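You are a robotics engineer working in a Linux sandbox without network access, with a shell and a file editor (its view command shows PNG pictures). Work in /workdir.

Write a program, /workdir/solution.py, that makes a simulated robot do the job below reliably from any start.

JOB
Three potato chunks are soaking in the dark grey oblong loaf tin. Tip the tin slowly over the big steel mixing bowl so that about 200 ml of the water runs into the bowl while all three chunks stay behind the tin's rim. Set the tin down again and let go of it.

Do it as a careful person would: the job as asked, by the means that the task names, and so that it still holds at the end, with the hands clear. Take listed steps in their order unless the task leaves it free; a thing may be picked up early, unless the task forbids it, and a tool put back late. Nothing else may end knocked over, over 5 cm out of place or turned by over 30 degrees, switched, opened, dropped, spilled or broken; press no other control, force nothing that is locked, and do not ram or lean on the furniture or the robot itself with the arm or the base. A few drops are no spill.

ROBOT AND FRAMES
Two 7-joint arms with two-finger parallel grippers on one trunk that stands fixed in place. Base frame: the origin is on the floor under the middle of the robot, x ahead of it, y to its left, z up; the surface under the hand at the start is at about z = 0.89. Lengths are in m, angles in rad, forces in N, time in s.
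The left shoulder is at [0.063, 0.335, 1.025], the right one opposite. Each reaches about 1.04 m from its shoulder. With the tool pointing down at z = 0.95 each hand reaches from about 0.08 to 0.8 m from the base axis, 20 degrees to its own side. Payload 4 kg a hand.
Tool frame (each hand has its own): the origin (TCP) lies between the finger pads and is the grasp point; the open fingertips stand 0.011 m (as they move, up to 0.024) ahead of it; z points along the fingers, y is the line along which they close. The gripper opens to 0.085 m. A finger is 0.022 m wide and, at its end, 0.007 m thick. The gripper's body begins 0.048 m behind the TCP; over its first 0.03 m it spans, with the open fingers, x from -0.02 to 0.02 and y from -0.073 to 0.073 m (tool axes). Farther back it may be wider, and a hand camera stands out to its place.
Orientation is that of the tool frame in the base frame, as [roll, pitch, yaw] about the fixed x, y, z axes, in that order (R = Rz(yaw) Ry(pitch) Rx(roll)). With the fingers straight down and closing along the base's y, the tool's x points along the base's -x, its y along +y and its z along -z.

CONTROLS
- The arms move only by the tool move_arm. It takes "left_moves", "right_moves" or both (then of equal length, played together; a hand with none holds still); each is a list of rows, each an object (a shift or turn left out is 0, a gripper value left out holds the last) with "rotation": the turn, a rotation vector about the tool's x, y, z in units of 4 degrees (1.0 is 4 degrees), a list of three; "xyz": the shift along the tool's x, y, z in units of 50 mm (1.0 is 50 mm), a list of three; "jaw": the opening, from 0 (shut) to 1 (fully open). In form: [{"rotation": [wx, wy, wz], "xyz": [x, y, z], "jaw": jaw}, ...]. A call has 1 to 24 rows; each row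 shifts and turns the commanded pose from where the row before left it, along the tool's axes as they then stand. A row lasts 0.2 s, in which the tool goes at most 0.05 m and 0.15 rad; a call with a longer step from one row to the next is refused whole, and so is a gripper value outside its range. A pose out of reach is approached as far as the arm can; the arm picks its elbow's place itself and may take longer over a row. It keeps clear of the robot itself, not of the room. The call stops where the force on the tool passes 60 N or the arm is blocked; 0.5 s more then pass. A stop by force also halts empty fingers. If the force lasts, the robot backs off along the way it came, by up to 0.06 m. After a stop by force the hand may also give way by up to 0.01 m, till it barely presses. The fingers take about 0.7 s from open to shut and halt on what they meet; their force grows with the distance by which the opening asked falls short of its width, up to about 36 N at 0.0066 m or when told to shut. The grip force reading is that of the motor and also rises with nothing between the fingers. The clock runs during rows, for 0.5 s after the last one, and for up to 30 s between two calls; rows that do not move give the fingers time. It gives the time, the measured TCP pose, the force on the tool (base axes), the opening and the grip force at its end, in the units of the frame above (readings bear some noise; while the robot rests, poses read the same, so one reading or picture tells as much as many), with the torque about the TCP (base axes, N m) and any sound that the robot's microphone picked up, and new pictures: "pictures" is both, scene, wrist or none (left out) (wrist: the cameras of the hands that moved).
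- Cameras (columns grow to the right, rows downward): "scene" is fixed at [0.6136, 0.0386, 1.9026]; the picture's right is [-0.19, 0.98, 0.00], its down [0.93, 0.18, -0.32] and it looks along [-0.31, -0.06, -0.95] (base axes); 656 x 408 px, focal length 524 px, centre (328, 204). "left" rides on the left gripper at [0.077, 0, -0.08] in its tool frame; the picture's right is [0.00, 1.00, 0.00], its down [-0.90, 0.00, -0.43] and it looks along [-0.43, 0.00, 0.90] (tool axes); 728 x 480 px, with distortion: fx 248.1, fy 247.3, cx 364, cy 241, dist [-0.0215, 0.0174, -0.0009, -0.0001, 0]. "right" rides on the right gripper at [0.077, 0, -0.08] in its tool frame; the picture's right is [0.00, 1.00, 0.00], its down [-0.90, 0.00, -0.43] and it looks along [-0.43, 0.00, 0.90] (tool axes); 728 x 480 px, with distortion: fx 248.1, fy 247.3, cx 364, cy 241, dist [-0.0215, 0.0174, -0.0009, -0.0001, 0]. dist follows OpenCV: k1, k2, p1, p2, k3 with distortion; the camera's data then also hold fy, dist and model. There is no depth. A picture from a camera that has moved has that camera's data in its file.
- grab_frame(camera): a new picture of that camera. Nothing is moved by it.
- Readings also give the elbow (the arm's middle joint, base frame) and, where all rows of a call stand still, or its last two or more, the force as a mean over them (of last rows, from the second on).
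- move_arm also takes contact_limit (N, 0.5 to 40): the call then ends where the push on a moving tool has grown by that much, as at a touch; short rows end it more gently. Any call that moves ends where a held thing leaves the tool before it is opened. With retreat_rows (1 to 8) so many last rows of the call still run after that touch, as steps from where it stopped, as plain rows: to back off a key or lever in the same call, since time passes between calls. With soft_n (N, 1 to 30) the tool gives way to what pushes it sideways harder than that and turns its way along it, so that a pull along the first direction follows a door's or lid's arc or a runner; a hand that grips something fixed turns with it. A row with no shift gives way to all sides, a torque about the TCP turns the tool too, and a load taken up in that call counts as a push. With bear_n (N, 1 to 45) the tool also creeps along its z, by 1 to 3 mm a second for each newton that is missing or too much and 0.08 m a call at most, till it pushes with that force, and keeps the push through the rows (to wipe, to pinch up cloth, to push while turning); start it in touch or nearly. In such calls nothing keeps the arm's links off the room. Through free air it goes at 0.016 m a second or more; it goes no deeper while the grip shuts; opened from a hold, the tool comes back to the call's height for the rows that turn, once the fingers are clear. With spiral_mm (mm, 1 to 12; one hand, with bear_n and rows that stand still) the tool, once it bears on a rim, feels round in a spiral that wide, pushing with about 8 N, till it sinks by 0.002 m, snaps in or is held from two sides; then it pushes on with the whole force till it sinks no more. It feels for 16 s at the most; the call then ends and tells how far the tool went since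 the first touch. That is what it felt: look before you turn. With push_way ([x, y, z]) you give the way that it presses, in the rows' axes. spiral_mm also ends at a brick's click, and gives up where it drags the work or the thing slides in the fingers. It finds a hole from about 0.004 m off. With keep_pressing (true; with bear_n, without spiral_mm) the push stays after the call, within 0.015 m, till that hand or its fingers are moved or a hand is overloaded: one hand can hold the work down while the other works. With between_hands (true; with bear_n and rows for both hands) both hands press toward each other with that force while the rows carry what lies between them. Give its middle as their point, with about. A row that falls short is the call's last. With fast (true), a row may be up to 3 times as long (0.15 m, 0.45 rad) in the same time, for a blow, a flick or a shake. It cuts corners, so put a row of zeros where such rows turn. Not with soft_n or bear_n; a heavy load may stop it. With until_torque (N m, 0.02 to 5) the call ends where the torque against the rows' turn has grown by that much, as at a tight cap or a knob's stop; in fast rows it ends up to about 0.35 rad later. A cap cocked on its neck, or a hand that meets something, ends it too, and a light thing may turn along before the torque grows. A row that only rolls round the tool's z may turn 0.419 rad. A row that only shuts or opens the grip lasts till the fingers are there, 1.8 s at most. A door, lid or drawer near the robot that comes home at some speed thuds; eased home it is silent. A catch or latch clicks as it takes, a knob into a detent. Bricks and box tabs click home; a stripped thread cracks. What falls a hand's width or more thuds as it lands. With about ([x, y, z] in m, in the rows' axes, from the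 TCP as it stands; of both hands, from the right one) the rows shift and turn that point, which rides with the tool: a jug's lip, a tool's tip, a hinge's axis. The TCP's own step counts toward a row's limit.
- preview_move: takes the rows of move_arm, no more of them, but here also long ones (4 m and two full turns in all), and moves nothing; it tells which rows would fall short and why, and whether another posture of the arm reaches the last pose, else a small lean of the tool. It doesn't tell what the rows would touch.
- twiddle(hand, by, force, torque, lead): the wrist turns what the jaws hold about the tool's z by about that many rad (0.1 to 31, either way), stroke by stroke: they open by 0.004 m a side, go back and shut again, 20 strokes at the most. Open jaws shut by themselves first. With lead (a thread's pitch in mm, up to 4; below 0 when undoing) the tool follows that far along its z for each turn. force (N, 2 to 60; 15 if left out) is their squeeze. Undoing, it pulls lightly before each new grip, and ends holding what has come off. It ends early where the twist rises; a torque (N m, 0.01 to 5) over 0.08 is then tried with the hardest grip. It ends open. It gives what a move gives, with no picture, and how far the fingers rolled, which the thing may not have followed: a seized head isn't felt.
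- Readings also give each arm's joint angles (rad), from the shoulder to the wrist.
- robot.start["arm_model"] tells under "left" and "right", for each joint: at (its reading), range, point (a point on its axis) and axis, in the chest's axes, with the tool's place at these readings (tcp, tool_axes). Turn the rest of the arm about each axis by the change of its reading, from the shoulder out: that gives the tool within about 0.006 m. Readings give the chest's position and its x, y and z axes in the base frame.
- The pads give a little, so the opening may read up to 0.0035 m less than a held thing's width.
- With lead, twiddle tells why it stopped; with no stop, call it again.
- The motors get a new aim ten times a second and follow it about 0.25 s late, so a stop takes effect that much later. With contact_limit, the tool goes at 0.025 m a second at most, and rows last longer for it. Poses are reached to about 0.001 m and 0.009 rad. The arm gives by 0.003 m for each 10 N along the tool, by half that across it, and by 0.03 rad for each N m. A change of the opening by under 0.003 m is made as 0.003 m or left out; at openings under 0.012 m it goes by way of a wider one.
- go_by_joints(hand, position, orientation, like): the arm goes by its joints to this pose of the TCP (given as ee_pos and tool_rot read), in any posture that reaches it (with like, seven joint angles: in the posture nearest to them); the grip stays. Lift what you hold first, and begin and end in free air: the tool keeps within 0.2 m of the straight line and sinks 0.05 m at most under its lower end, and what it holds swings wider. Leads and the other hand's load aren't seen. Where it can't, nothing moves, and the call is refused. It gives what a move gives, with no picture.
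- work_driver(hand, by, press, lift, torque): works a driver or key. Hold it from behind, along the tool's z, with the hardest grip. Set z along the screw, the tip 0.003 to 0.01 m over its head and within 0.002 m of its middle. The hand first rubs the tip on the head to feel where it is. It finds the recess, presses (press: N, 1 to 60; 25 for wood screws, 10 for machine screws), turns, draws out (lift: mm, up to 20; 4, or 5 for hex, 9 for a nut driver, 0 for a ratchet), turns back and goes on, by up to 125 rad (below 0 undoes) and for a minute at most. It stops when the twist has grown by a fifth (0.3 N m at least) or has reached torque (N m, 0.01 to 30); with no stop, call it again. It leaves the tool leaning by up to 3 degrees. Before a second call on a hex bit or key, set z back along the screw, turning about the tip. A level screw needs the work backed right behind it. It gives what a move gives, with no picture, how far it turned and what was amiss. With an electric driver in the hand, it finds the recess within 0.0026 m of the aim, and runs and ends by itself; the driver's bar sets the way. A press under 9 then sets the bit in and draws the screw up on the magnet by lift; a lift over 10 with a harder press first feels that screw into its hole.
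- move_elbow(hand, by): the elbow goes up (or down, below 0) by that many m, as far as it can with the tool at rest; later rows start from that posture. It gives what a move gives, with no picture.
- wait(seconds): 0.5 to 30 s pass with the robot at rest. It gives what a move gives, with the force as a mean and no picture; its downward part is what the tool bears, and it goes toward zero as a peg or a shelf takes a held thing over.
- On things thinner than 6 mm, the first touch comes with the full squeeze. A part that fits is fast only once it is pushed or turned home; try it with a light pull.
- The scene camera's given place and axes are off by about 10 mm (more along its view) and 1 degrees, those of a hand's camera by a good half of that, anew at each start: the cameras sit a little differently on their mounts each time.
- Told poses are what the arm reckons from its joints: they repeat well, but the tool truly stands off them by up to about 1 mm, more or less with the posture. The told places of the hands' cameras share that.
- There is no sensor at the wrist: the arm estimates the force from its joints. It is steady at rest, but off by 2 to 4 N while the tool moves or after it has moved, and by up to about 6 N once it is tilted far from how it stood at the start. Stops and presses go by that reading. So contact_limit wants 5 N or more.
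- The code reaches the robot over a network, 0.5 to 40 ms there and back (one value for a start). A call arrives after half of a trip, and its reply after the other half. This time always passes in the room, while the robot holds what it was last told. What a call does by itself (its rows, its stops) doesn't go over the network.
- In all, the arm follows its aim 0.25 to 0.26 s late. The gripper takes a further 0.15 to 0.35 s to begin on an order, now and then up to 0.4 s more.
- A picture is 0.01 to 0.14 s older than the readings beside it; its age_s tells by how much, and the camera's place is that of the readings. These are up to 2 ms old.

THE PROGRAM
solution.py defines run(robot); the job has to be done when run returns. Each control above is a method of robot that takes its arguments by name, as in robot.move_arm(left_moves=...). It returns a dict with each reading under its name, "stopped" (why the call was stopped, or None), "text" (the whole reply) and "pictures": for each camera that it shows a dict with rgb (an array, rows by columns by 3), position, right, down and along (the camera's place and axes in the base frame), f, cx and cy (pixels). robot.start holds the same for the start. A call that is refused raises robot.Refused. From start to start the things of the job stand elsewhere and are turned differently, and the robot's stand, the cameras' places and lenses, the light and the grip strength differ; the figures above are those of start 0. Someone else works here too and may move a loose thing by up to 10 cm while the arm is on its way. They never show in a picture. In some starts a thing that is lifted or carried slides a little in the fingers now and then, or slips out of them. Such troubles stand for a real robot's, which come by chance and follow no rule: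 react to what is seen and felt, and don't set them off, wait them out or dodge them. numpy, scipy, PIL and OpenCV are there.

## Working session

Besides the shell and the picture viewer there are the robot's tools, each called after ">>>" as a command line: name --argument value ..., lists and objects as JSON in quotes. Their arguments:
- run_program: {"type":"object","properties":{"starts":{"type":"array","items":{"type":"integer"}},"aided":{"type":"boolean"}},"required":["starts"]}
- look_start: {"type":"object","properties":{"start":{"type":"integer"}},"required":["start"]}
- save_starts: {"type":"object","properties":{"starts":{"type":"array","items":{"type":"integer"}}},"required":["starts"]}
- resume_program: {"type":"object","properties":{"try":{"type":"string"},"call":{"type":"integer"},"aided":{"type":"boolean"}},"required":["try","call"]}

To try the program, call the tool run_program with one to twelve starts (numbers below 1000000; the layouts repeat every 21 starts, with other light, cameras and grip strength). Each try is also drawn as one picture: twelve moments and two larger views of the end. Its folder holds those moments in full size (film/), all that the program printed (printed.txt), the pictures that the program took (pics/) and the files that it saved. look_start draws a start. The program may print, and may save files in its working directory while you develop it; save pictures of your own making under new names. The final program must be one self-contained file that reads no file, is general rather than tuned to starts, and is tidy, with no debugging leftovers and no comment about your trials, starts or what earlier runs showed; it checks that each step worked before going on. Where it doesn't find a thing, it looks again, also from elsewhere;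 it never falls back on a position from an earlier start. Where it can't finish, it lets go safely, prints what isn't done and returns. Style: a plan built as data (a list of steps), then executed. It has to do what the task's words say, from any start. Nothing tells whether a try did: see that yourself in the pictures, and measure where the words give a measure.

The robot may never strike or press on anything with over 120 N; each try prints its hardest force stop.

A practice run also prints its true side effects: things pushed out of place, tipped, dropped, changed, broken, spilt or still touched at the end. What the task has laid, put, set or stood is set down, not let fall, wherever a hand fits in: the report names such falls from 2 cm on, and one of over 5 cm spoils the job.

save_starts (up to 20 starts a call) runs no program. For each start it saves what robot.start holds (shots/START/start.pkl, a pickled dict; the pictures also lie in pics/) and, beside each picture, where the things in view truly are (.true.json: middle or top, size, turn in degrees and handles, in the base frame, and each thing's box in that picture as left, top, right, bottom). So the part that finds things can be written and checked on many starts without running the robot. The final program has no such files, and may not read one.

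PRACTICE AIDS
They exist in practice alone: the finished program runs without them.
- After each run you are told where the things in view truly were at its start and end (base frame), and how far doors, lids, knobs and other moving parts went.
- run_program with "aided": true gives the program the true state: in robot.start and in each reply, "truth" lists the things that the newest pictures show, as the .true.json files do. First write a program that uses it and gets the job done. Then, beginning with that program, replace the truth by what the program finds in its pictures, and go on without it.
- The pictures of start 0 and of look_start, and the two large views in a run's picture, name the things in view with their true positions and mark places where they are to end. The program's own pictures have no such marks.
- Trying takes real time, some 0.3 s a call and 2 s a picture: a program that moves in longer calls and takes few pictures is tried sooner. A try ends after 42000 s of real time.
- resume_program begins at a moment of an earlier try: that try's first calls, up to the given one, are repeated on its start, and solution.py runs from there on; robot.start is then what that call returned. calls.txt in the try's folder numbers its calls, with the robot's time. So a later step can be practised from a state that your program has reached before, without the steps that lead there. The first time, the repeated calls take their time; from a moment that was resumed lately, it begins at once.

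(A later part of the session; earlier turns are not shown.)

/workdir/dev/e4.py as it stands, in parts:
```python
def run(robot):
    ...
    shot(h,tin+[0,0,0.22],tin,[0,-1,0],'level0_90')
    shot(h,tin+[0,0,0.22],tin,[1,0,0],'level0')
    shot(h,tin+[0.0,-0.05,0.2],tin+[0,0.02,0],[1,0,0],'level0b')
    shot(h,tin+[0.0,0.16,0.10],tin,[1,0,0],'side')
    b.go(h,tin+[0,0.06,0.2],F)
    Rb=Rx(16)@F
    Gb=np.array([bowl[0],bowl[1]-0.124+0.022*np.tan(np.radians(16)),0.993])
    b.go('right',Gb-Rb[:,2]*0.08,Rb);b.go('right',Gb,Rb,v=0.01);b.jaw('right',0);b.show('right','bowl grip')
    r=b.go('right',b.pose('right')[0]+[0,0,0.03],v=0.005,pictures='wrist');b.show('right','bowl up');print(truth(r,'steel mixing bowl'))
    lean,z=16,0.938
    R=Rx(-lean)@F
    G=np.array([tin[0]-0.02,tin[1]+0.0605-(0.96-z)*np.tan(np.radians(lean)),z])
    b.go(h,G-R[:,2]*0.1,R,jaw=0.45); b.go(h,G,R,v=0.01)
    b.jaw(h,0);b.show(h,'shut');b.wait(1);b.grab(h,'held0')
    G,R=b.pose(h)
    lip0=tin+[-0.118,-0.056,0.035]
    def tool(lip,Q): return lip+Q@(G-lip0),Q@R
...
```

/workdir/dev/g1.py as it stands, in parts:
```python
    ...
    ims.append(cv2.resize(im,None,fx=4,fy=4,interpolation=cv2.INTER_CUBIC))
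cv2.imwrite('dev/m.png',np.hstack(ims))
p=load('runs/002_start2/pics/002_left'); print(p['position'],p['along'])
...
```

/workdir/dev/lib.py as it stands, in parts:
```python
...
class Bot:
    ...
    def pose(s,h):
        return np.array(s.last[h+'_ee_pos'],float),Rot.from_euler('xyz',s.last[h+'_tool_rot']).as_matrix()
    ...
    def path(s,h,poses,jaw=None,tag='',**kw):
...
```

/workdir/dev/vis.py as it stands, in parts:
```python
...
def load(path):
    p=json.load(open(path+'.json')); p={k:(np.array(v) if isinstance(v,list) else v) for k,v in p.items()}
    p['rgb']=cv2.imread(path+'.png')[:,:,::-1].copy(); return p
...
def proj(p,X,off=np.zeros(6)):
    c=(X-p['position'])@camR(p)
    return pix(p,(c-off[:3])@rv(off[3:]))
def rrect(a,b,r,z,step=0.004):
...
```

>>> run_program --starts '[2]' --aided true

```text
start 2: the program ran to its end; ended at 273 s after 130 calls; force stops 0; side effects: none; picture: runs/005_start2/film.png
truly, at the start (base frame, m): loaf tin middle [0.48, 0.17, 0.925], turned 180.0 degrees; steel mixing bowl middle [0.513, -0.146, 0.952], turned -98.0 degrees; potato chunk middle [0.416, 0.168, 0.907], turned -179.0 degrees; potato chunk middle [0.481, 0.168, 0.91], turned 179.0 degrees; potato chunk middle [0.546, 0.169, 0.909], turned 180.0 degrees; wire clasp middle [0.73, -0.237, 1.029], turned to 0.0 degrees (shut 0.0, open 150.0); rosemary sprig middle [0.496, -0.453, 0.966], turned 134.0 degrees; red onion slice middle [0.535, -0.416, 0.938], turned -153.0 degrees; green pepper strip middle [0.414, -0.468, 0.939], turned 178.0 degrees
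truly, at the end (base frame, m): loaf tin middle [0.481, 0.169, 0.925], turned 180.0 degrees; steel mixing bowl middle [0.516, -0.142, 0.952], turned -100.0 degrees; potato chunk middle [0.473, 0.139, 0.909], turned -166.0 degrees; potato chunk middle [0.432, 0.145, 0.91], turned -175.0 degrees; potato chunk middle [0.396, 0.141, 0.907], turned -176.0 degrees; rosemary sprig middle [0.371, -0.496, 0.958], turned 16.0 degrees; rosemary sprig middle [0.496, -0.453, 0.966], turned 134.0 degrees; rosemary sprig middle [0.372, -0.528, 0.965], turned -92.0 degrees; green pepper strip middle [0.414, -0.468, 0.939], turned 178.0 degrees; potato chunk middle [0.404, -0.487, 0.939], turned 109.0 degrees; orange pepper strip middle [0.461, -0.478, 0.948], turned 161.0 degrees; red pepper strip middle [0.431, -0.496, 0.945], turned -143.0 degrees; potato chunk middle [0.366, -0.496, 0.931], turned -56.0 degrees; square plate middle [0.8, 0.085, 0.903], turned -168.0 degrees; potato chunk middle [0.461, -0.462, 0.931], turned -125.0 degrees; rosemary sprig middle [0.369, -0.568, 0.973], turned -147.0 degrees
truly, parts that move: wire clasp turns from 0 (shut) to 150 (open) degrees: 0 at the start, 0 to 0 on the way, 0 at the end; salt jar lid turns from 0 (shut) to 125 (open) degrees: -0 at the start, -0 to -0 on the way, -0 at the end; cutlery drawer slides from 0 (shut) to 400 (open) mm: 0 at the start, 0 to 0 on the way, 0 at the end
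0.22] F=[-0.7, -0.9, 1.4] M=[0.11, 0.12, 0.06] w=0.0851 g=0.0 {}
side         t=27.9 dp=[ 0.1 -0.1  0.1] dr=[ 0.07  0.22 -0.1 ] F=[-0.3, -0.3, 0.6] M=[-0.01, 0.22, 0.14] w=0.0851 g=0.0 {}
bowl grip    t=36.1 dp=[-0.7  0.5  0.1] dr=[-0.73  0.11  0.12] F=[2.0, -0.8, -0.6] M=[-0.21, 0.24, 0.06] w=0.0152 g=24.2 {}
bowl up      t=38.6 dp=[-0.2 -0.1 -0.6] dr=[0.94 0.12 0.11] F=[1.9, -0.3, -3.8] M=[-0.26, 0.28, 0.06] w=0.0152 g=24.1 {}
[{'name': 'steel mixing bowl', 'centre': [0.516, -0.139, 0.987], 'size': [0.26, 0.256, 0.125], 'yaw': -100.0, 'tilt': 2, 'foot_top_z': [0.919, 1.056]}]
shut         t=45.1 dp=[-0.1 -1.3 -2. ] dr=[0.73 0.29 0.11] F=[-2.6, 2.2, 0.6] M=[0.44, -0.71, 0.39] w=0.0077 g=22.8 {}
up           t=55.1 dp=[-0.2  2.7  1.6] dr=[-0.82  0.   -0.11] F=[-2.0, 0.1, -9.7] M=[0.4, 0.07, 0.13] w=0.0077 g=23.0 {}
[{'name': 'loaf tin', 'centre': [0.631, -0.091, 1.105], 'size': [0.25, 0.13, 0.07], 'yaw': 180.0, 'tilt': 0, 'foot_top_z': [1.07, 1.14]}]
tare [-3.34, -3.38, -3.4, -3.38]
15 -2.7 [-2.76, -2.79, -2.81, -2.83, -2.86, -2.89]
18 -3.4 [-3.29, -3.27, -3.26, -3.25, -3.25, -3.24]
    [([0.635, -0.089, 1.115], 179.0, 18), ([0.607, -0.113, 1.087], -170.0, 11), ([0.662, -0.114, 1.102], 173.0, 17), ([0.561, -0.114, 1.07], -168.0, 10)]
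20 -3.1 [-3.27, -3.38, -3.47, -3.54, -3.57, -3.57]
22 -4.5 [-4.78, -5.22, -5.35, -5.4, -5.4, -5.42]
24 -4.7 [-4.76, -4.82, -4.84, -4.89, -4.98, -5.03]
    [([0.634, -0.09, 1.121], 178.0, 23), ([0.632, -0.117, 1.098], -164.0, 15), ([0.595, -0.112, 1.085], -170.0, 15), ([0.563, -0.112, 1.07], -171.0, 16)]
26 -5.2 [-5.53, -5.65, -5.72, -5.71, -5.71, -5.73]
28 -4.5 [-4.65, -4.78, -4.85, -4.83, -4.85, -4.91]
30 -4.9 [-4.95, -5.01, -5.04, -5.09, -5.08, -5.06]
    [([0.631, -0.091, 1.135], 177.0, 30), ([0.628, -0.117, 1.109], -162.0, 20), ([0.593, -0.11, 1.094], -173.0, 21), ([0.562, -0.11, 1.077], -178.0, 29)]
back [-6.66, -6.64, -6.68]
set          t=245.0 dp=[0.1 0.3 0.1] dr=[-0.23 -0.11 -0.17] F=[-1.0, 1.0, -6.0] M=[0.13, 0.07, 0.08] w=0.0077 g=23.4 {}
level1       t=260.5 dp=[-0.1  0.1  0.2] dr=[-0.44  0.    0.07] F=[-1.8, 1.1, 2.4] M=[-0.08, 0.07, -0.08] w=0.0848 g=0.1 {}
bowl1        t=263.7 dp=[ 0.4 -0.2 -0. ] dr=[-0.03  0.17 -0.3 ] F=[2.4, -0.3, -0.1] M=[0.05, 0.26, 0.01] w=0.0851 g=0.0 {}
bowl1b       t=266.6 dp=[0.6 0.2 0. ] dr=[-0.05 -0.2   0.08] F=[0.3, 0.7, -0.2] M=[-0.11, -0.01, 0.05] w=0.0851 g=0.1 {}
bowlside     t=273.3 dp=[-0.   0.3 -0.9] dr=[0.43 0.07 0.14] F=[2.0, 0.0, 1.5] M=[0.11, 0.43, 0.09] w=0.0848 g=0.0 {}
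```

```bash
cd /workdir; cat > dev/ml.py <<'E'
import sys,pickle,cv2,numpy as np
# ml.py run cols scale gamma tag[@crop]...
run=sys.argv[1];cols,sc,g=int(sys.argv[2]),float(sys.argv[3]),float(sys.argv[4])
L={t:list(r['pictures'].values())[0] for t,r,c in pickle.load(open(f'runs/{run}/log.pkl','rb')) if r.get('pictures')}
ims=[]
for f in sys.argv[5:]:
    c=None
    if '@' in f: f,c=f.split('@');c=list(map(int,c.split(',')))
    im=L[f]['rgb'][:,:,::-1]
    if c: im=im[c[1]:c[3],c[0]:c[2]]
    im=cv2.resize((255*(im/255.)**g).astype(np.uint8),None,fx=sc,fy=sc,interpolation=cv2.INTER_CUBIC)
    cv2.putText(im,f,(3,16),0,0.55,(0,255,255),1);ims.append(im)
H=max(i.shape[0] for i in ims);W=max(i.shape[1] for i in ims)
ims=[cv2.copyMakeBorder(i,0,H-i.shape[0],0,W-i.shape[1],0) for i in ims]
while len(ims)%cols: ims.append(ims[0]*0)
cv2.imwrite('dev/m.png',np.vstack([np.hstack(ims[i:i+cols]) for i in range(0,len(ims),cols)]))
E
C=@190,50,550,430; python3 dev/ml.py 005_start2 4 1.3 0.9 level1$C bowl1$C bowl1b$C bowlside$C side$C held1@340,0,700,380 held2@340,0,700,380 tilt24@340,0,700,380
```

```text
(no output)
```

View /workdir/dev/m.png

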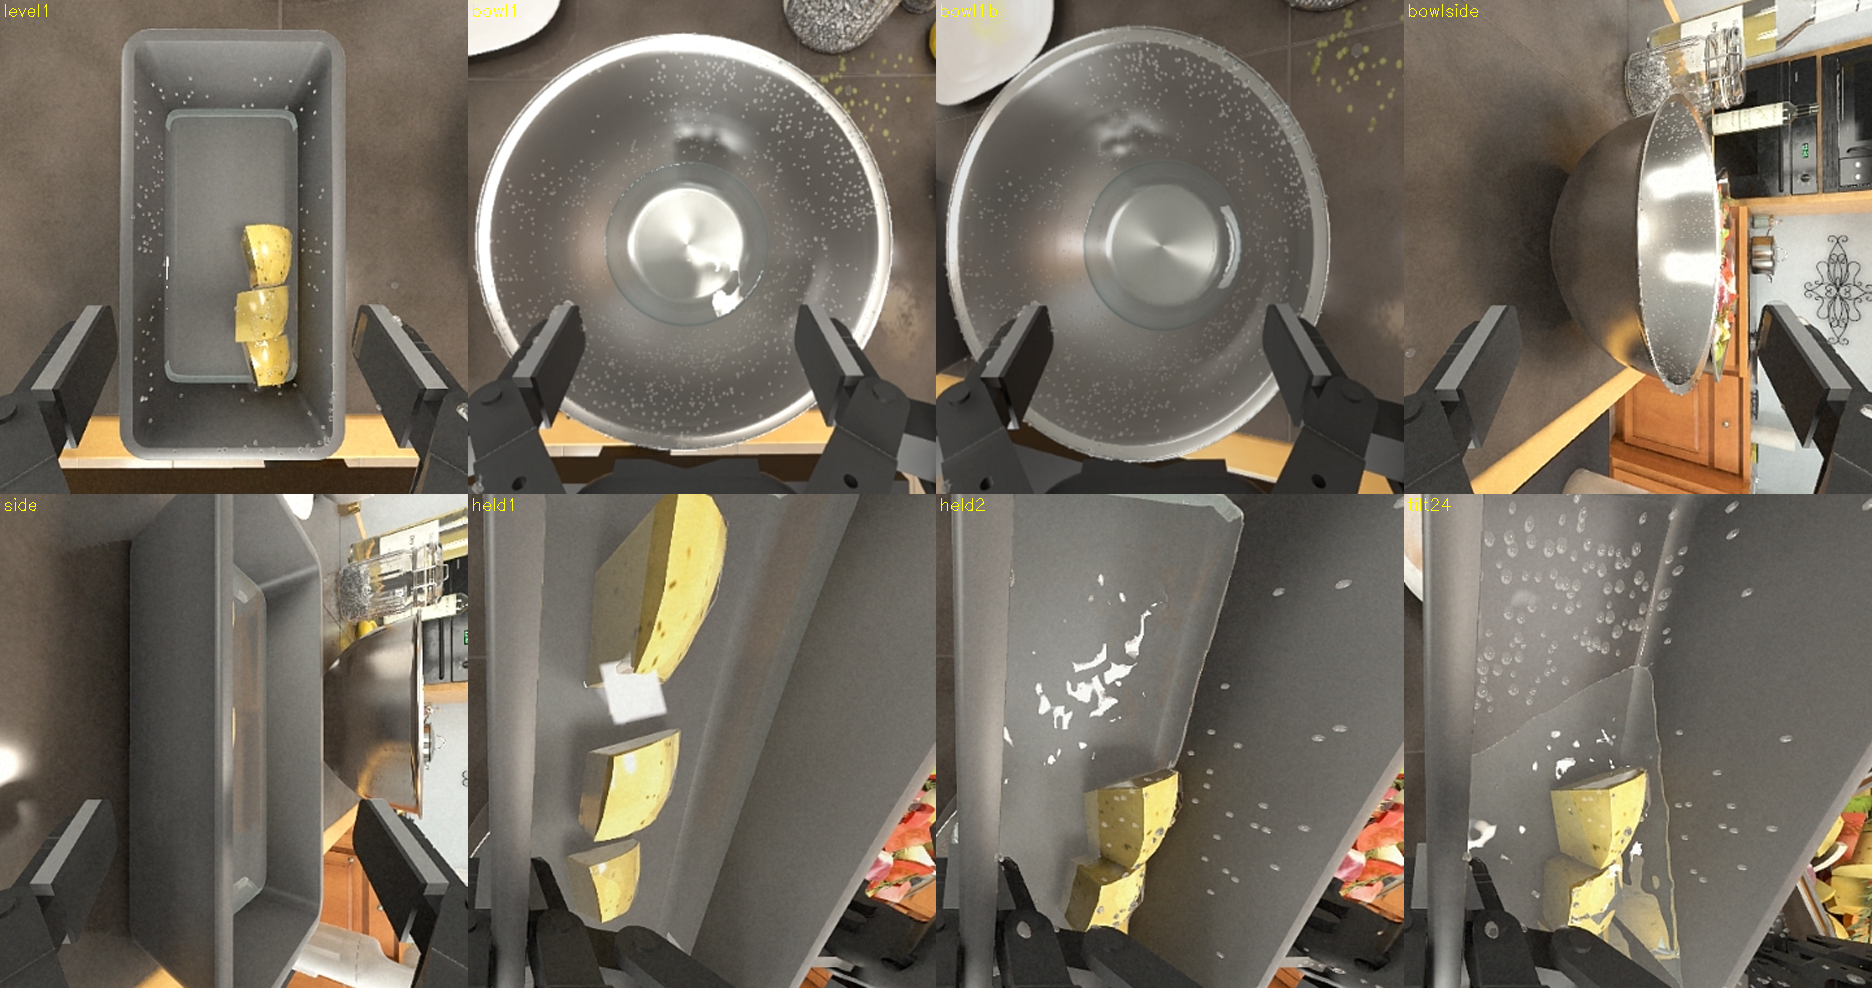

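```bash
cd /workdir; cat >> dev/vis.py <<'E'
def runpics(run):
    return {t:list(r['pictures'].values())[0] for t,r,c in pickle.load(open(f'runs/{run}/log.pkl','rb')) if r.get('pictures')}
def find_edges(g,u,n,W,pol,th=2.5):
    s=np.arange(-W,W+.01,0.05);q=u[:,None]+s[None,:,None]*n[:,None]
    pr=map_coordinates(g,[q[...,1],q[...,0]],order=3,mode='nearest');d=np.gradient(pr,axis=1)*20
    d=np.abs(d) if pol==0 else d*pol
    j=d.argmax(1);ok=(j>0)&(j<len(s)-1)&(d.max(1)>th)
    return ok,u+s[j][:,None]*n
E
cat > dev/g3.py <<'E'
import sys; sys.path.insert(0,'dev')
from vis import *
A=runpics('005_start2');B=runpics('002_start2')
ps=[A['level0_90'],A['level0'],A['level0b'],A['side'],B['left'],B['back'],A['level1']]
C=np.array([0.48,0.17,0.89]);n=len(ps)
def curves(x,i):
    w=rrect(x[10],x[11],0.011,x[12]) if i<6 else rrect(x[14],x[15],0.011,x[16])
    return [rrect(x[6],x[7],0.016,x[13]),rrect(x[8],x[9],0.009,0.07),w]
def pj(i,X,x): return proj(ps[i],X+(np.array([x[17],x[18],0]) if i==6 else 0),x[:6]+x[20+6*i:26+6*i])
x=np.r_[-0.003,0.0007,0.004,0.0064,-0.002,0.004,0.126,0.064,0.1183,0.0561,0.110,0.053,0.023,0.069,0.107,0.051,0.011,0.001,-0.001,0,np.zeros(6*n)]
pol=[0,1,-1]
for it,W in enumerate([4,3,4,3,2,2,2]):
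    obs=[]
    for i,p in enumerate(ps):
        g=gaussian_filter(p['rgb'].astype(float).mean(2),0.7)
        for k,(P,N) in enumerate(curves(x,i)):
            if it<2 and k==2: continue
            u=pj(i,P+C,x);T=np.cross(N,[0,0,1]);t=pj(i,P+C+T*1e-3,x)-u;n0=pj(i,P+C+N*1e-3,x)-u
            nn=np.c_[t[:,1],-t[:,0]];nn/=np.linalg.norm(nn,axis=1)[:,None];nn*=np.sign((nn*n0).sum(1))[:,None]
            ok,e=find_edges(g,u,nn,W,pol[k] if k==2 else 0)
            if i in(3,4) and k==2: ok&=(N[:,1]<-0.5)|((N[:,1]==0)&(P[:,1]<-0.02))
            if i==3 and k==0: ok&=N[:,1]<0.5
            obs.append((i,k,ok,e,nn))
    def res(x,parts=False):
        r=[((pj(i,curves(x,i)[k][0]+C,x)-e)*nn).sum(1)[ok] for i,k,ok,e,nn in obs]
        return r if parts else np.r_[np.concatenate(r),x[:3]/0.01,x[3:6]/0.02,(x[6:20]-x0[6:20])/0.01,x[20:]/np.tile([.0005,.0005,.0005,.003,.003,.003],n)]
    x0=x.copy();x=least_squares(res,x,loss='cauchy',f_scale=0.4,x_scale=0.001,max_nfev=15).x
print(x[:20]*1000);print(x[20:].reshape(-1,6)*1000)
for (p,k,ok,e,nn),r in zip(obs,res(x,True)):
    R=np.full(len(ok),np.nan);R[ok]=r
    print(p,k,[np.round(np.nanmedian(R[a:b]),2).item() if np.isfinite(R[a:b]).sum()>3 else None for a,b in[(0,12),(12,62),(62,86),(86,136),(136,160)]])
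pickle.dump(x,open('dev/x3.pkl','wb'))
E
python3 dev/g3.py
```

```text
[ -4.4401   0.8184  10.1787   9.1573   0.885    3.6664 121.7507  61.578  114.4408  54.0641 103.9319  48.8332  34.381   69.1291 100.3333  45.3979  24.4002   0.6948   1.4829   0.    ]
[[-0.0713  2.4389  0.871  -0.1767 -9.1164  0.0506]
 [ 2.0177  0.02    0.5265  3.1292  0.379   0.3758]
 [ 2.1438  0.036  -0.3888  3.6914  0.98   -0.3663]
 [ 4.1826 -0.0568 -0.0459 -1.222  -5.4023  0.025 ]
 [-0.0265 -0.1682  0.0064  0.0726  0.1422 -0.1701]
 [ 1.0423  0.1043 -0.6389 -4.0644 -1.9774  0.8413]
 [-0.0004  0.0001  0.5006  3.5875 -0.1125 -3.0211]]
0 0 [-0.03, 0.1, 0.05, -0.12, None]
0 1 [-0.2, 0.0, -0.2, 0.1, -0.05]
0 2 [0.35, -0.02, 0.12, 0.0, None]
1 0 [0.1, -0.0, -0.15, -0.1, None]
1 1 [0.05, 0.0, 0.18, 0.05, -0.04]
1 2 [0.18, -0.0, -0.02, -0.0, None]
2 0 [0.15, 0.05, -0.05, 0.1, 0.77]
2 1 [-0.0, 0.0, -0.03, -0.15, -0.0]
2 2 [0.15, 0.02, 0.05, 0.05, None]
3 0 [1.3, None, -0.15, -0.2, 0.32]
3 1 [0.05, 0.03, 0.25, -0.25, 0.05]
3 2 [None, None, -0.13, 0.1, None]
4 0 [0.05, -0.07, 0.25, 0.15, 0.02]
4 1 [-0.15, 0.05, -0.02, -0.05, 0.1]
4 2 [None, None, None, -0.2, -0.25]
5 0 [0.44, 0.05, 1.74, -0.2, 0.05]
5 1 [0.02, -0.05, 0.04, 0.05, 0.02]
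5 2 [0.2, -0.05, None, -0.05, -0.05]
6 0 [0.24, 0.15, -0.03, -0.01, 0.5]
6 1 [-0.14, -0.1, -0.03, 0.0, -0.02]
6 2 [0.75, 0.0, None, -0.0, None]
```

```bash
cd /workdir
cat > dev/p1_vision.py <<'E'
"""Pour about 200 ml of water from the loaf tin into the mixing bowl and keep the chunks in the tin."""

from dataclasses import dataclass

import cv2
import numpy as np
from scipy.ndimage import gaussian_filter, gaussian_filter1d, map_coordinates
from scipy.optimize import brentq, least_squares
from scipy.spatial.transform import Rotation

COUNTER_Z = 0.89
UP = np.array([0.0, 0.0, 1.0])

# The tin, in its own frame: origin under its middle, x along its length. Half sizes in m.
TIN_HEIGHT = 0.070
RIM_OUTER = (0.1260, 0.0639)
RIM_INNER = (0.1183, 0.0561)
WALL_SLOPE = (0.180, 0.085)

BOWL_HEIGHT = 0.124
BOWL_RADIUS = 0.129


# ---------------------------------------------------------------- poses

def turn(axis, degrees):
    return Rotation.from_rotvec(np.radians(degrees) * np.asarray(axis, float)).as_matrix()


def unit(v):
    return v / np.linalg.norm(v, axis=-1, keepdims=True)


@dataclass
class Pose:
    p: np.ndarray
    R: np.ndarray

    def __call__(self, points):
        return np.asarray(points) @ self.R.T + self.p

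    def __mul__(self, other):
        return Pose(self(other.p), self.R @ other.R)

    def inverse(self):
        return Pose(-self.R.T @ self.p, self.R.T)

    def shifted(self, by):
        return Pose(self.p + by, self.R)

    def nudged(self, six):
        """This pose after a shift and a turn along its own axes."""
        return self * Pose(np.asarray(six[:3]), Rotation.from_rotvec(six[3:]).as_matrix())

    def gap(self, other):
        """Distance (m) and angle (degrees) to another pose."""
        angle = Rotation.from_matrix(self.R.T @ other.R).magnitude()
        return np.linalg.norm(other.p - self.p), np.degrees(angle)

    def towards(self, other, share):
        spin = Rotation.from_matrix(self.R.T @ other.R).as_rotvec()
        return Pose(self.p + share * (other.p - self.p), self.R @ Rotation.from_rotvec(share * spin).as_matrix())

    @property
    def yaw(self):
        return np.degrees(np.arctan2(self.R[1, 0], self.R[0, 0]))

    @property
    def tilt(self):
        return np.degrees(np.arccos(np.clip(self.R[2, 2], -1, 1)))


def on_counter(x, y, yaw=0.0):
    return Pose(np.array([x, y, COUNTER_Z]), turn(UP, yaw))


# ---------------------------------------------------------------- pictures

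class View:
    """A picture with its camera. `mount` corrects the camera's told place."""

    def __init__(self, picture, mount=np.zeros(6)):
        self.picture = picture
        self.rgb = np.ascontiguousarray(picture["rgb"])
        grey = self.rgb.astype(np.float32).mean(axis=2)
        self.grey = gaussian_filter(grey, 0.7)
        u, _, vt = np.linalg.svd(np.column_stack([picture[k] for k in ("right", "down", "along")]))
        self.told = Pose(np.asarray(picture["position"], float), u @ vt)
        self.camera = self.told.nudged(mount)

    def project(self, points, camera=None):
        camera = camera or self.camera
        c = (points - camera.p) @ camera.R
        depth = np.maximum(c[..., 2], 1e-3)
        x, y = np.clip(c[..., 0] / depth, -3, 3), np.clip(c[..., 1] / depth, -3, 3)
        pic = self.picture
        if pic.get("dist") is not None:
            k1, k2, p1, p2, k3 = pic["dist"]
            r2 = x * x + y * y
            gain = 1 + r2 * (k1 + r2 * (k2 + r2 * k3))
            x, y = (x * gain + 2 * p1 * x * y + p2 * (r2 + 2 * x * x),
                    y * gain + p1 * (r2 + 2 * y * y) + 2 * p2 * x * y)
        return np.stack([pic["cx"] + pic["f"] * x, pic["cy"] + pic.get("fy", pic["f"]) * y], axis=-1)

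    def shows(self, pixels, margin=3):
        height, width = self.grey.shape
        return np.all((pixels > margin) & (pixels < np.array([width, height]) - 1 - margin), axis=-1)

    def sample(self, pixels, image=None, order=1):
        image = self.grey if image is None else image
        return map_coordinates(image, [pixels[..., 1], pixels[..., 0]], order=order, mode="nearest")

    def warp(self, points):
        """The colours seen at a grid of points, and which of these lie in the picture."""
        pixels = self.project(points).astype(np.float32)
        return cv2.remap(self.rgb, pixels[..., 0], pixels[..., 1], cv2.INTER_LINEAR), self.shows(pixels)

    def edges(self, points, outward, reach, camera=None):
        """The strongest edge across an outline at each point: (found, pixel, direction across)."""
        pixels = self.project(points, camera)
        ahead = self.project(points + 1e-3 * outward[1], camera) - pixels
        across = unit(np.column_stack([ahead[:, 1], -ahead[:, 0]]) + 1e-9)
        steps = np.arange(-reach, reach + 0.01, 0.25)
        along = unit(ahead + 1e-9)
        line = pixels[:, None] + steps[None, :, None] * across[:, None]
        profile = sum(self.sample(line + k * along[:, None]) for k in (-1.5, 0, 1.5)) / 3
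        slope = np.abs(gaussian_filter1d(profile, 2.0, axis=1, order=1, mode="nearest")) / 0.25
        best = np.clip(slope.argmax(axis=1), 1, len(steps) - 2)
        left, peak, right = (slope[np.arange(len(best)), best + k] for k in (-1, 0, 1))
        found = (peak >= np.maximum(left, right)) & (peak > 1.5) & self.shows(pixels, reach + 2)
        offset = steps[best] + 0.125 * (right - left) / np.maximum(2 * peak - left - right, 1e-6)
        return found, pixels + np.where(found, offset, 0)[:, None] * across, across


def plane_grid(xs, ys, z):
    return np.stack(np.broadcast_arrays(xs[:, None], ys[None, :], z), axis=-1)


def rectangle(half, corner, z, spacing=0.004):
    """Points on the straight parts of a rounded rectangle, with their directions and side numbers."""
    points, tangents, sides = [], [], []
    for side, (axis, sign) in enumerate([(1, 1), (1, -1), (0, 1), (0, -1)]):
        extent = half[1 - axis] - corner
        run = np.linspace(-extent, extent, int(2 * extent / spacing) + 1)
        p = np.full((len(run), 3), z)
        p[:, axis], p[:, 1 - axis] = sign * half[axis], run
        points.append(p)
        tangents.append(np.tile(np.eye(3)[1 - axis], (len(run), 1)))
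        sides.append(np.full(len(run), side))
    return np.vstack(points), np.vstack(tangents), np.concatenate(sides)


def circle(radius, z, count=120):
    angle = np.linspace(0, 2 * np.pi, count, endpoint=False)
    points = np.column_stack([radius * np.cos(angle), radius * np.sin(angle), np.full(count, z)])
    return points, np.column_stack([-np.sin(angle), np.cos(angle), np.zeros(count)]), np.arange(count) * 4 // count


def joined(*outlines):
    return tuple(np.concatenate(parts) for parts in zip(*outlines))


TIN_RIM = joined(rectangle(RIM_INNER, 0.012, TIN_HEIGHT), rectangle(RIM_OUTER, 0.018, TIN_HEIGHT - 0.001))
BOWL_RIM = circle(BOWL_RADIUS, BOWL_HEIGHT)


def fit_outline(views, outline, place, spread, reaches):
    """Fit an outline to the edges in some views.

    `place(x, view)` gives the thing's pose and the camera's for the unknowns x, which are expected
    within `spread` of zero. Returns x and, for each view, which outline points lie on an edge.
    """
    points, tangents, _ = outline
    x = np.zeros(len(spread))
    for reach in reaches:
        seen = []
        for view in views:
            thing, camera = place(x, view)
            seen.append(view.edges(thing(points), (None, tangents @ thing.R.T), reach, camera))

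        def misses(x):
            result = []
            for view, (_, pixels, across) in zip(views, seen):
                thing, camera = place(x, view)
                result.append(((view.project(thing(points), camera) - pixels) * across).sum(axis=1))
            return result

        scale = max(0.4, reach / 5)

        def cost(x):
            miss = np.concatenate([m[s[0]] for m, s in zip(misses(x), seen)]) / scale
            return np.concatenate([np.sign(miss) * np.sqrt(np.log1p(miss ** 2)), x / spread])

        x = least_squares(cost, x, x_scale=spread, max_nfev=25).x
    return x, [s[0] & (np.abs(m) < 0.9) for m, s in zip(misses(x), seen)]


# ---------------------------------------------------------------- finding the tin and the bowl

GRID = 0.002
GRID_X = np.arange(0.10, 0.95, GRID)
GRID_Y = np.arange(-0.60, 0.60, GRID)


def edge_map(view, z):
    """Gradients of the picture laid on the level z, each of a length below 1."""
    colours, visible = view.warp(plane_grid(GRID_X, GRID_Y, z))
    level = np.log(colours.astype(np.float32).mean(axis=2) + 15)
    gradient = np.stack([gaussian_filter(level, 1.0, order=order) for order in ((1, 0), (0, 1))], axis=-1)
    return gradient / (np.linalg.norm(gradient, axis=-1, keepdims=True) + 0.03) * visible[..., None]


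def chunk_mask(colours):
    r, g, b = np.moveaxis(colours.astype(np.float32), -1, 0)
    return (g > 0.76 * r) & (g < 1.1 * r) & (b < 0.72 * g) & (g > 70)


def chunk_area(view, tin):
    """The area (m^2) of potato colour seen inside the tin."""
    step = 0.001
    floor = plane_grid(np.arange(-0.112, 0.112, step), np.arange(-0.052, 0.052, step), 0.025)
    colours, visible = view.warp(tin(floor))
    grey = np.median(colours.reshape(-1, 3), axis=0) + 1.0
    return np.count_nonzero(chunk_mask(colours * (grey.mean() / grey)) & visible) * step ** 2


def search_tin(view):
    """Rough poses at which four rim edges show, the best first."""
    gradient = edge_map(view, COUNTER_Z + TIN_HEIGHT)
    size = int(np.hypot(*gradient.shape[:2]))
    middle = (np.array(gradient.shape[1::-1]) - 1) / 2
    guesses = []
    for yaw in np.arange(-90, 90, 3):
        c, s = np.cos(np.radians(yaw)), np.sin(np.radians(yaw))
        back = np.array([[c, s], [-s, c]])
        back = np.column_stack([back, middle - back @ [size / 2, size / 2]])
        turned = cv2.warpAffine(gradient, back, (size, size), flags=cv2.INTER_LINEAR | cv2.WARP_INVERSE_MAP)
        score = 1.0
        for axis, direction in enumerate([(c, s), (-s, c)]):
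            length = int(2 * (RIM_INNER[1 - axis] - 0.012) / GRID) | 1
            box, slack = ((length, 1), (3, 1)) if axis == 0 else ((1, length), (1, 3))
            lines = cv2.dilate(np.abs(cv2.blur(turned @ np.float32(direction), box)), np.ones(slack, np.uint8))
            for sign in (1, -1):
                inner, outer = (np.roll(lines, sign * round(half[axis] / GRID), axis) for half in (RIM_INNER, RIM_OUTER))
                score = score * (inner + outer + 2 * np.minimum(inner, outer))
        row, column = np.unravel_index(score.argmax(), score.shape)
        j, i = back @ [column, row, 1]
        guesses.append((score[row, column] ** 0.25, on_counter(GRID_X[0] + i * GRID, GRID_Y[0] + j * GRID, yaw)))
    return [pose for _, pose in sorted(guesses, key=lambda guess: -guess[0])]


def find_tin(view):
    """The tin's pose as this view shows it, or None. It is the rim that has potato inside."""
    for guess in [g for g in search_tin(view) if 0.0012 < chunk_area(view, g) < 0.008][:3]:
        spread = np.array([0.006, 0.006, 0.006, 0.012, 0.012, 0.04])
        x, (hits,) = fit_outline([view], TIN_RIM, lambda x, v: (guess.nudged(x), v.camera), spread, (3, 2.5, 2, 2))
        sides = [hits[TIN_RIM[2] == side].mean() for side in range(4)]
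        if np.mean(sides) > 0.5 and min(sides) > 0.15:
            return guess.nudged(x)
    return None


def find_bowl(view):
    """The bowl's pose as this view shows it, or None. It is the only circle of that size."""
    gradient = edge_map(view, COUNTER_Z + BOWL_HEIGHT)
    gx, gy = gradient[..., 0], gradient[..., 1]
    span = np.arange(-70, 71) * GRID
    radius, angle = np.hypot(span[:, None], span[None, :]), np.arctan2(span[None, :], span[:, None])
    ring = np.exp(-0.5 * ((radius - BOWL_RADIUS + 0.003) / 0.004) ** 2)
    ring /= ring.sum()
    score = sum(cv2.filter2D(channel, -1, np.float32(ring * weight), borderType=cv2.BORDER_CONSTANT)
                for channel, weight in ((gx * gx - gy * gy, np.cos(2 * angle)), (2 * gx * gy, np.sin(2 * angle))))
    i, j = np.unravel_index(score.argmax(), score.shape)
    return on_counter(GRID_X[i], GRID_Y[j]), score[i, j]
E
cat > dev/t1.py <<'E'
import sys,pickle,json,time; sys.path.insert(0,'dev')
from p1_vision import *
np.set_printoptions(precision=1,suppress=True,linewidth=200)
Z=[]
for i in range(14):
    s=pickle.load(open(f'shots/{i}/start.pkl','rb'));out=f'{i:2d}'
    T={t['name']:t for c in ['left','right','scene'] for t in json.load(open(f'shots/{i}/pics/000_{c}.true.json'))['things']}
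    for c in ['left','right','scene']:
        v=View(s['pictures'][c]);t0=time.time();t=find_tin(v);dt=time.time()-t0;b,sc=find_bowl(v)
        e=None if t is None else (t([0,0,0.07])-T['loaf tin']['centre']-[0,0,0.035])*1000
        if t is not None: Z.append((c,e[2]/1000/(v.camera.p[2]-0.96)))
        out+=f" | {c[0]} {e} {'' if t is None else round(t.yaw,1)} B{((b.p-T['steel mixing bowl']['centre'])[:2]*1000).round().astype(int)} {sc:.2f}"
    print(out)
print(dt)
for c in ['left','right','scene']:
    z=[a for k,a in Z if k==c];print(c,np.mean(z),np.std(z),len(z))
E
python3 dev/t1.py
```

```text
 0 | l [12.1  0.5 10. ] -0.3 B[ 6 -1] 0.41 | r [-1.4 -0.8  2. ] 0.1 B[-6  5] 0.41 | s [ 10.9 -11.4   4. ] -1.2 B[ 0 -7] 0.52
 1 | l [-4.6 -3.2  5. ] 0.9 B[ 0 -1] 0.34 | r [-11.1 -11.8  -0.8] -0.3 B[-4 -5] 0.53 | s [  7.7   5.9 -12.5] -0.6 B[2 7] 0.40
 2 | l [-3.7  4.6  5.6] 0.3 B[-3  6] 0.34 | r [ -9.  -16.3   3.8] 0.0 B[-5 -2] 0.46 | s [ -0.2 -18.5   8.6] -0.7 B[ -1 -20] 0.43
 3 | l [ 4.   2.  13.3] 0.9 B[ 3 -6] 0.37 | r [ -2.2 -12.7   2.3] -0.4 B[-1  2] 0.43 | s [ 6.7 -0.6 17.5] -0.2 B[11 -4] 0.41
 4 | l [11.1 -1.2 -2.1] -0.1 B[  5 -11] 0.28 | r [-2.5 -2.3  4.2] 0.1 B[-5  3] 0.50 | s [-12.1   6.3  -5.9] -0.6 B[-11   5] 0.56
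 5 | l [-9.3 -3.3  6.9] -0.7 B[-4 -6] 0.42 | r [-0.8  1.2  3.2] 0.1 B[2 2] 0.49 | s [-1.6 -3.1  0.8] 0.1 B[2 2] 0.54
 6 | l [  9.3  -4.1 -10.4] 0.5 B[ -4 -26] 0.27 | r [ 2.   9.1 -1.7] 0.1 B[2 4] 0.46 | s [-12.9   5.6 -16.9] -0.1 B[-10   4] 0.54
 7 | l [ 0.4 -2.5 -1.5] 0.1 B[ 2 -7] 0.29 | r [ 1.5 -3.6  5.6] 0.2 B[ 0 -3] 0.41 | s [ 1.1  4.6 -4.2] -1.6 B[-4  9] 0.52
 8 | l [-13.5  -2.6   4.5] -0.2 B[-7 -1] 0.40 | r [-3.8 -7.6  0.6] 0.4 B[-1 -1] 0.41 | s [13.1 -9.1 35.7] 0.3 B[11 -7] 0.54
 9 | l [-11.1  -2.6   3.7] -0.7 B[-8  0] 0.48 | r [  6.2 -19.5   0.6] 0.4 B[ 6 -4] 0.48 | s [-9.2 10.7 26.3] -0.1 B[-12  10] 0.50
10 | l [-1.6  4.4  8.9] 0.1 B[-2  1] 0.36 | r [-2.5  1.2 12. ] 0.2 B[2 1] 0.42 | s [ 6.1 -6.  15.1] 1.1 B[ 2 -1] 0.50
11 | l [-1.9 -0.2 15.8] -0.5 B[ 0 -3] 0.36 | r [ 6.2 -0.2  8.4] 0.7 B[4 1] 0.36 | s [  8.7 -23.2   9.7] 1.1 B[ 10 -19] 0.53
12 | l [ 1.6 -0.8 13.1] 0.1 B[ 4 -4] 0.39 | r [-7.5 -3.3  7. ] 1.0 B[-2 -4] 0.49 | s [21.5 -2.5 -3.9] -0.4 B[16  4] 0.47
13 | l [-6.  -2.3  6.6] -0.2 B[ -4 -10] 0.33 | r [ 3.4 -4.   5.6] 1.2 B[ 2 -4] 0.44 | s [ 28.1 -10.5  14.4] -0.4 B[20 -2] 0.56
0.5775985717773438
left 0.016390416137844668 0.019279855363946153 14
right 0.010703770488932935 0.010358386676050048 14
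scene 0.0058385783293794695 0.013945695395174002 14
```

```bash
cd /workdir; sed -i 's/RIM_OUTER = (0.1260, 0.0639)/RIM_OUTER = (0.1275, 0.0647)/; s/RIM_INNER = (0.1183, 0.0561)/RIM_INNER = (0.1197, 0.0568)/' dev/p1_vision.py
cat > dev/g4.py <<'E'
import sys,pickle; sys.path.insert(0,'dev')
from p1_vision import *
from vis import runpics
np.set_printoptions(precision=2,suppress=True,linewidth=200)
A=runpics('005_start2');B=runpics('002_start2');D=runpics('004_start2')
mount=np.array([-0.003,0.0005,0.002,0.0064,-0.002,0.004])
def fit(p):
    v=View(p,mount);g=on_counter(0.48,0.17)
    x,(h,)=fit_outline([v],TIN_RIM,lambda x,v:(g.nudged(x),v.camera),np.array([.005,.005,.005,.02,.02,.02]),(5,3,2,2))
    return v,g.nudged(x),x,h
# where does the ray of the water edge on each side cross: print lateral half-size for assumed z
def side_edges(v,t,z,a,b,reach=4):
    P,T,S=rectangle((a,b),0.02,z);ok,px,ac=v.edges(t(P),(None,T@t.R.T),reach);out=[]
    for s,(ax,sg) in enumerate([(1,1),(1,-1),(0,1),(0,-1)]):
        m=ok&(S==s);d=np.eye(3)[ax]*sg*1e-3
        u=v.project(t(P));k=((v.project(t(P+d))-u)*ac).sum(1);off=((px-u)*ac).sum(1)/k
        c=t.inverse()(v.camera.p)
        val=(a,b)[ax]*1000+np.median(off[m]) if m.sum()>4 else np.nan
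        out.append(f"{'ab'[ax]}{'+' if sg>0 else '-'} {val:6.2f} (k={(val-sg*c[ax]*1000)/(c[2]-z)/1000:5.2f},sd {1.48*np.median(np.abs(off[m]-np.median(off[m]))):.2f})")
    return ' '.join(out)
for n,p in[('l90',A['level0_90']),('l0',A['level0']),('l0b',A['level0b']),('side',A['side']),('top',B['top']),('left',B['left']),('back',B['back'])]:
    v,t,x,h=fit(p);print(n,x*1000,h.mean().round(2));print('   ',side_edges(v,t,0.023,0.1115,0.0537))
v,t,x,h=fit(A['level1']);print('level1',x*1000,side_edges(v,t,0.009,0.109,0.052))
v,t,x,h=fit(D['level1']);print('floor',x*1000,side_edges(v,t,0.002,0.1075,0.051,3))
v,t,x,h=fit(A['side']);print('foot',x*1000,side_edges(v,t,0.0,0.108,0.051,5))
E
python3 dev/g4.py 2>&1 | grep -v -i warn
```

```text
l90 [-3.09 -2.52  0.57 -0.96  5.19 -1.72] 0.77
    b+  53.42 (k= 0.21,sd 0.39) b-  53.49 (k= 0.25,sd 0.17) a+ 113.04 (k= 0.47,sd 0.18) a- 108.11 (k= 0.49,sd 0.03)
l0 [-0.27  0.92 -0.35 -3.24  4.43  0.18] 0.84
    b+  53.73 (k= 0.23,sd 0.17) b-  53.43 (k= 0.24,sd 0.14) a+ 113.26 (k= 0.50,sd 0.18) a- 108.19 (k= 0.46,sd 0.02)
l0b [-1.15  0.77  0.4  -2.94  5.54  1.84] 0.82
    b+  56.06 (k= 0.49,sd 0.24) b-  51.24 (k= 0.02,sd 0.03) a+ 113.89 (k= 0.54,sd 0.16) a- 108.15 (k= 0.51,sd 0.07)
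side [  2.65  -3.78  -1.99 -13.52  -4.36   8.27] 0.59
    b+  54.32 (k=-0.96,sd 1.48) b-  55.97 (k= 1.94,sd 3.02) a+ 110.02 (k= 0.98,sd 2.39) a- 115.49 (k= 1.02,sd 0.59)
top [ 0.15 -0.1  -0.01  0.76 -0.9  -0.23] 0.86
    b+  53.42 (k= 0.24,sd 0.14) b-  53.63 (k= 0.22,sd 0.09) a+ 111.41 (k= 0.48,sd 0.94) a- 113.74 (k= 0.50,sd 0.06)
left [ 0.54  0.27  0.68  1.85 -1.99  0.49] 0.81
    b+  53.44 (k=-0.30,sd 0.10) b-  53.86 (k= 0.89,sd 5.61) a+ 108.27 (k= 0.59,sd 0.19) a- 114.68 (k= 0.63,sd 0.15)
back [-0.15  0.35 -0.56  0.81 -2.05  0.05] 0.91
    b+  53.76 (k= 0.26,sd 0.15) b-  53.70 (k= 0.25,sd 0.10) a+ 112.77 (k= 0.81,sd 0.62) a- 111.23 (k= 0.25,sd 0.08)
level1 [  0.81  -0.43  -0.6  -17.7    5.9   -3.28] b+  51.21 (k= 0.21,sd 0.32) b-  49.77 (k= 0.21,sd 0.04) a+ 107.17 (k= 0.45,sd 0.17) a- 108.54 (k= 0.43,sd 3.48)
floor [  0.24   1.6   -1.43  -5.62 -15.92  -8.16] b+  50.90 (k= 0.20,sd 2.06) b-  51.83 (k= 0.21,sd 2.34) a+ 109.69 (k= 0.42,sd 0.33) a- 105.83 (k= 0.43,sd 1.20)
foot [  2.65  -3.78  -1.99 -13.52  -4.36   8.27] b+  47.46 (k=-0.85,sd 0.08) b-  55.33 (k= 1.60,sd 3.13) a+    nan (k=  nan,sd 1.43) a-    nan (k=  nan,sd 0.96)
```

```bash
cd /workdir; cat > dev/g5.py <<'E'
exec(open('dev/g4.py').read().split("for n,p in")[0])
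ims=[]
for p,z,a,b in[(A['level0'],0.023,0.1126,0.0536),(B['top'],0.023,0.1126,0.0536),(A['level1'],0.009,0.109,0.052)]:
    v,t,x,h=fit(p);print(x*1000,v.camera.p)
    im=cv2.resize(v.rgb[:,:,::-1],None,fx=3,fy=3,interpolation=cv2.INTER_CUBIC)
    for P in(TIN_RIM[0],rectangle((a,b),0.012,z)[0]):
        for u in v.project(t(P))[::2]: cv2.circle(im,tuple(np.round(u*3+1).astype(int)),1,(0,0,255),-1)
    ims.append(im[190:1250,810:1400])
cv2.imwrite('dev/m.png',np.hstack(ims))
E
python3 dev/g5.py
```

```text
[-0.27  0.92 -0.35 -3.24  4.43  0.18] [0.48 0.17 1.14]
[ 0.15 -0.1  -0.01  0.76 -0.9  -0.23] [0.48 0.17 1.14]
[  0.81  -0.43  -0.6  -17.7    5.9   -3.28] [0.48 0.17 1.14]
```

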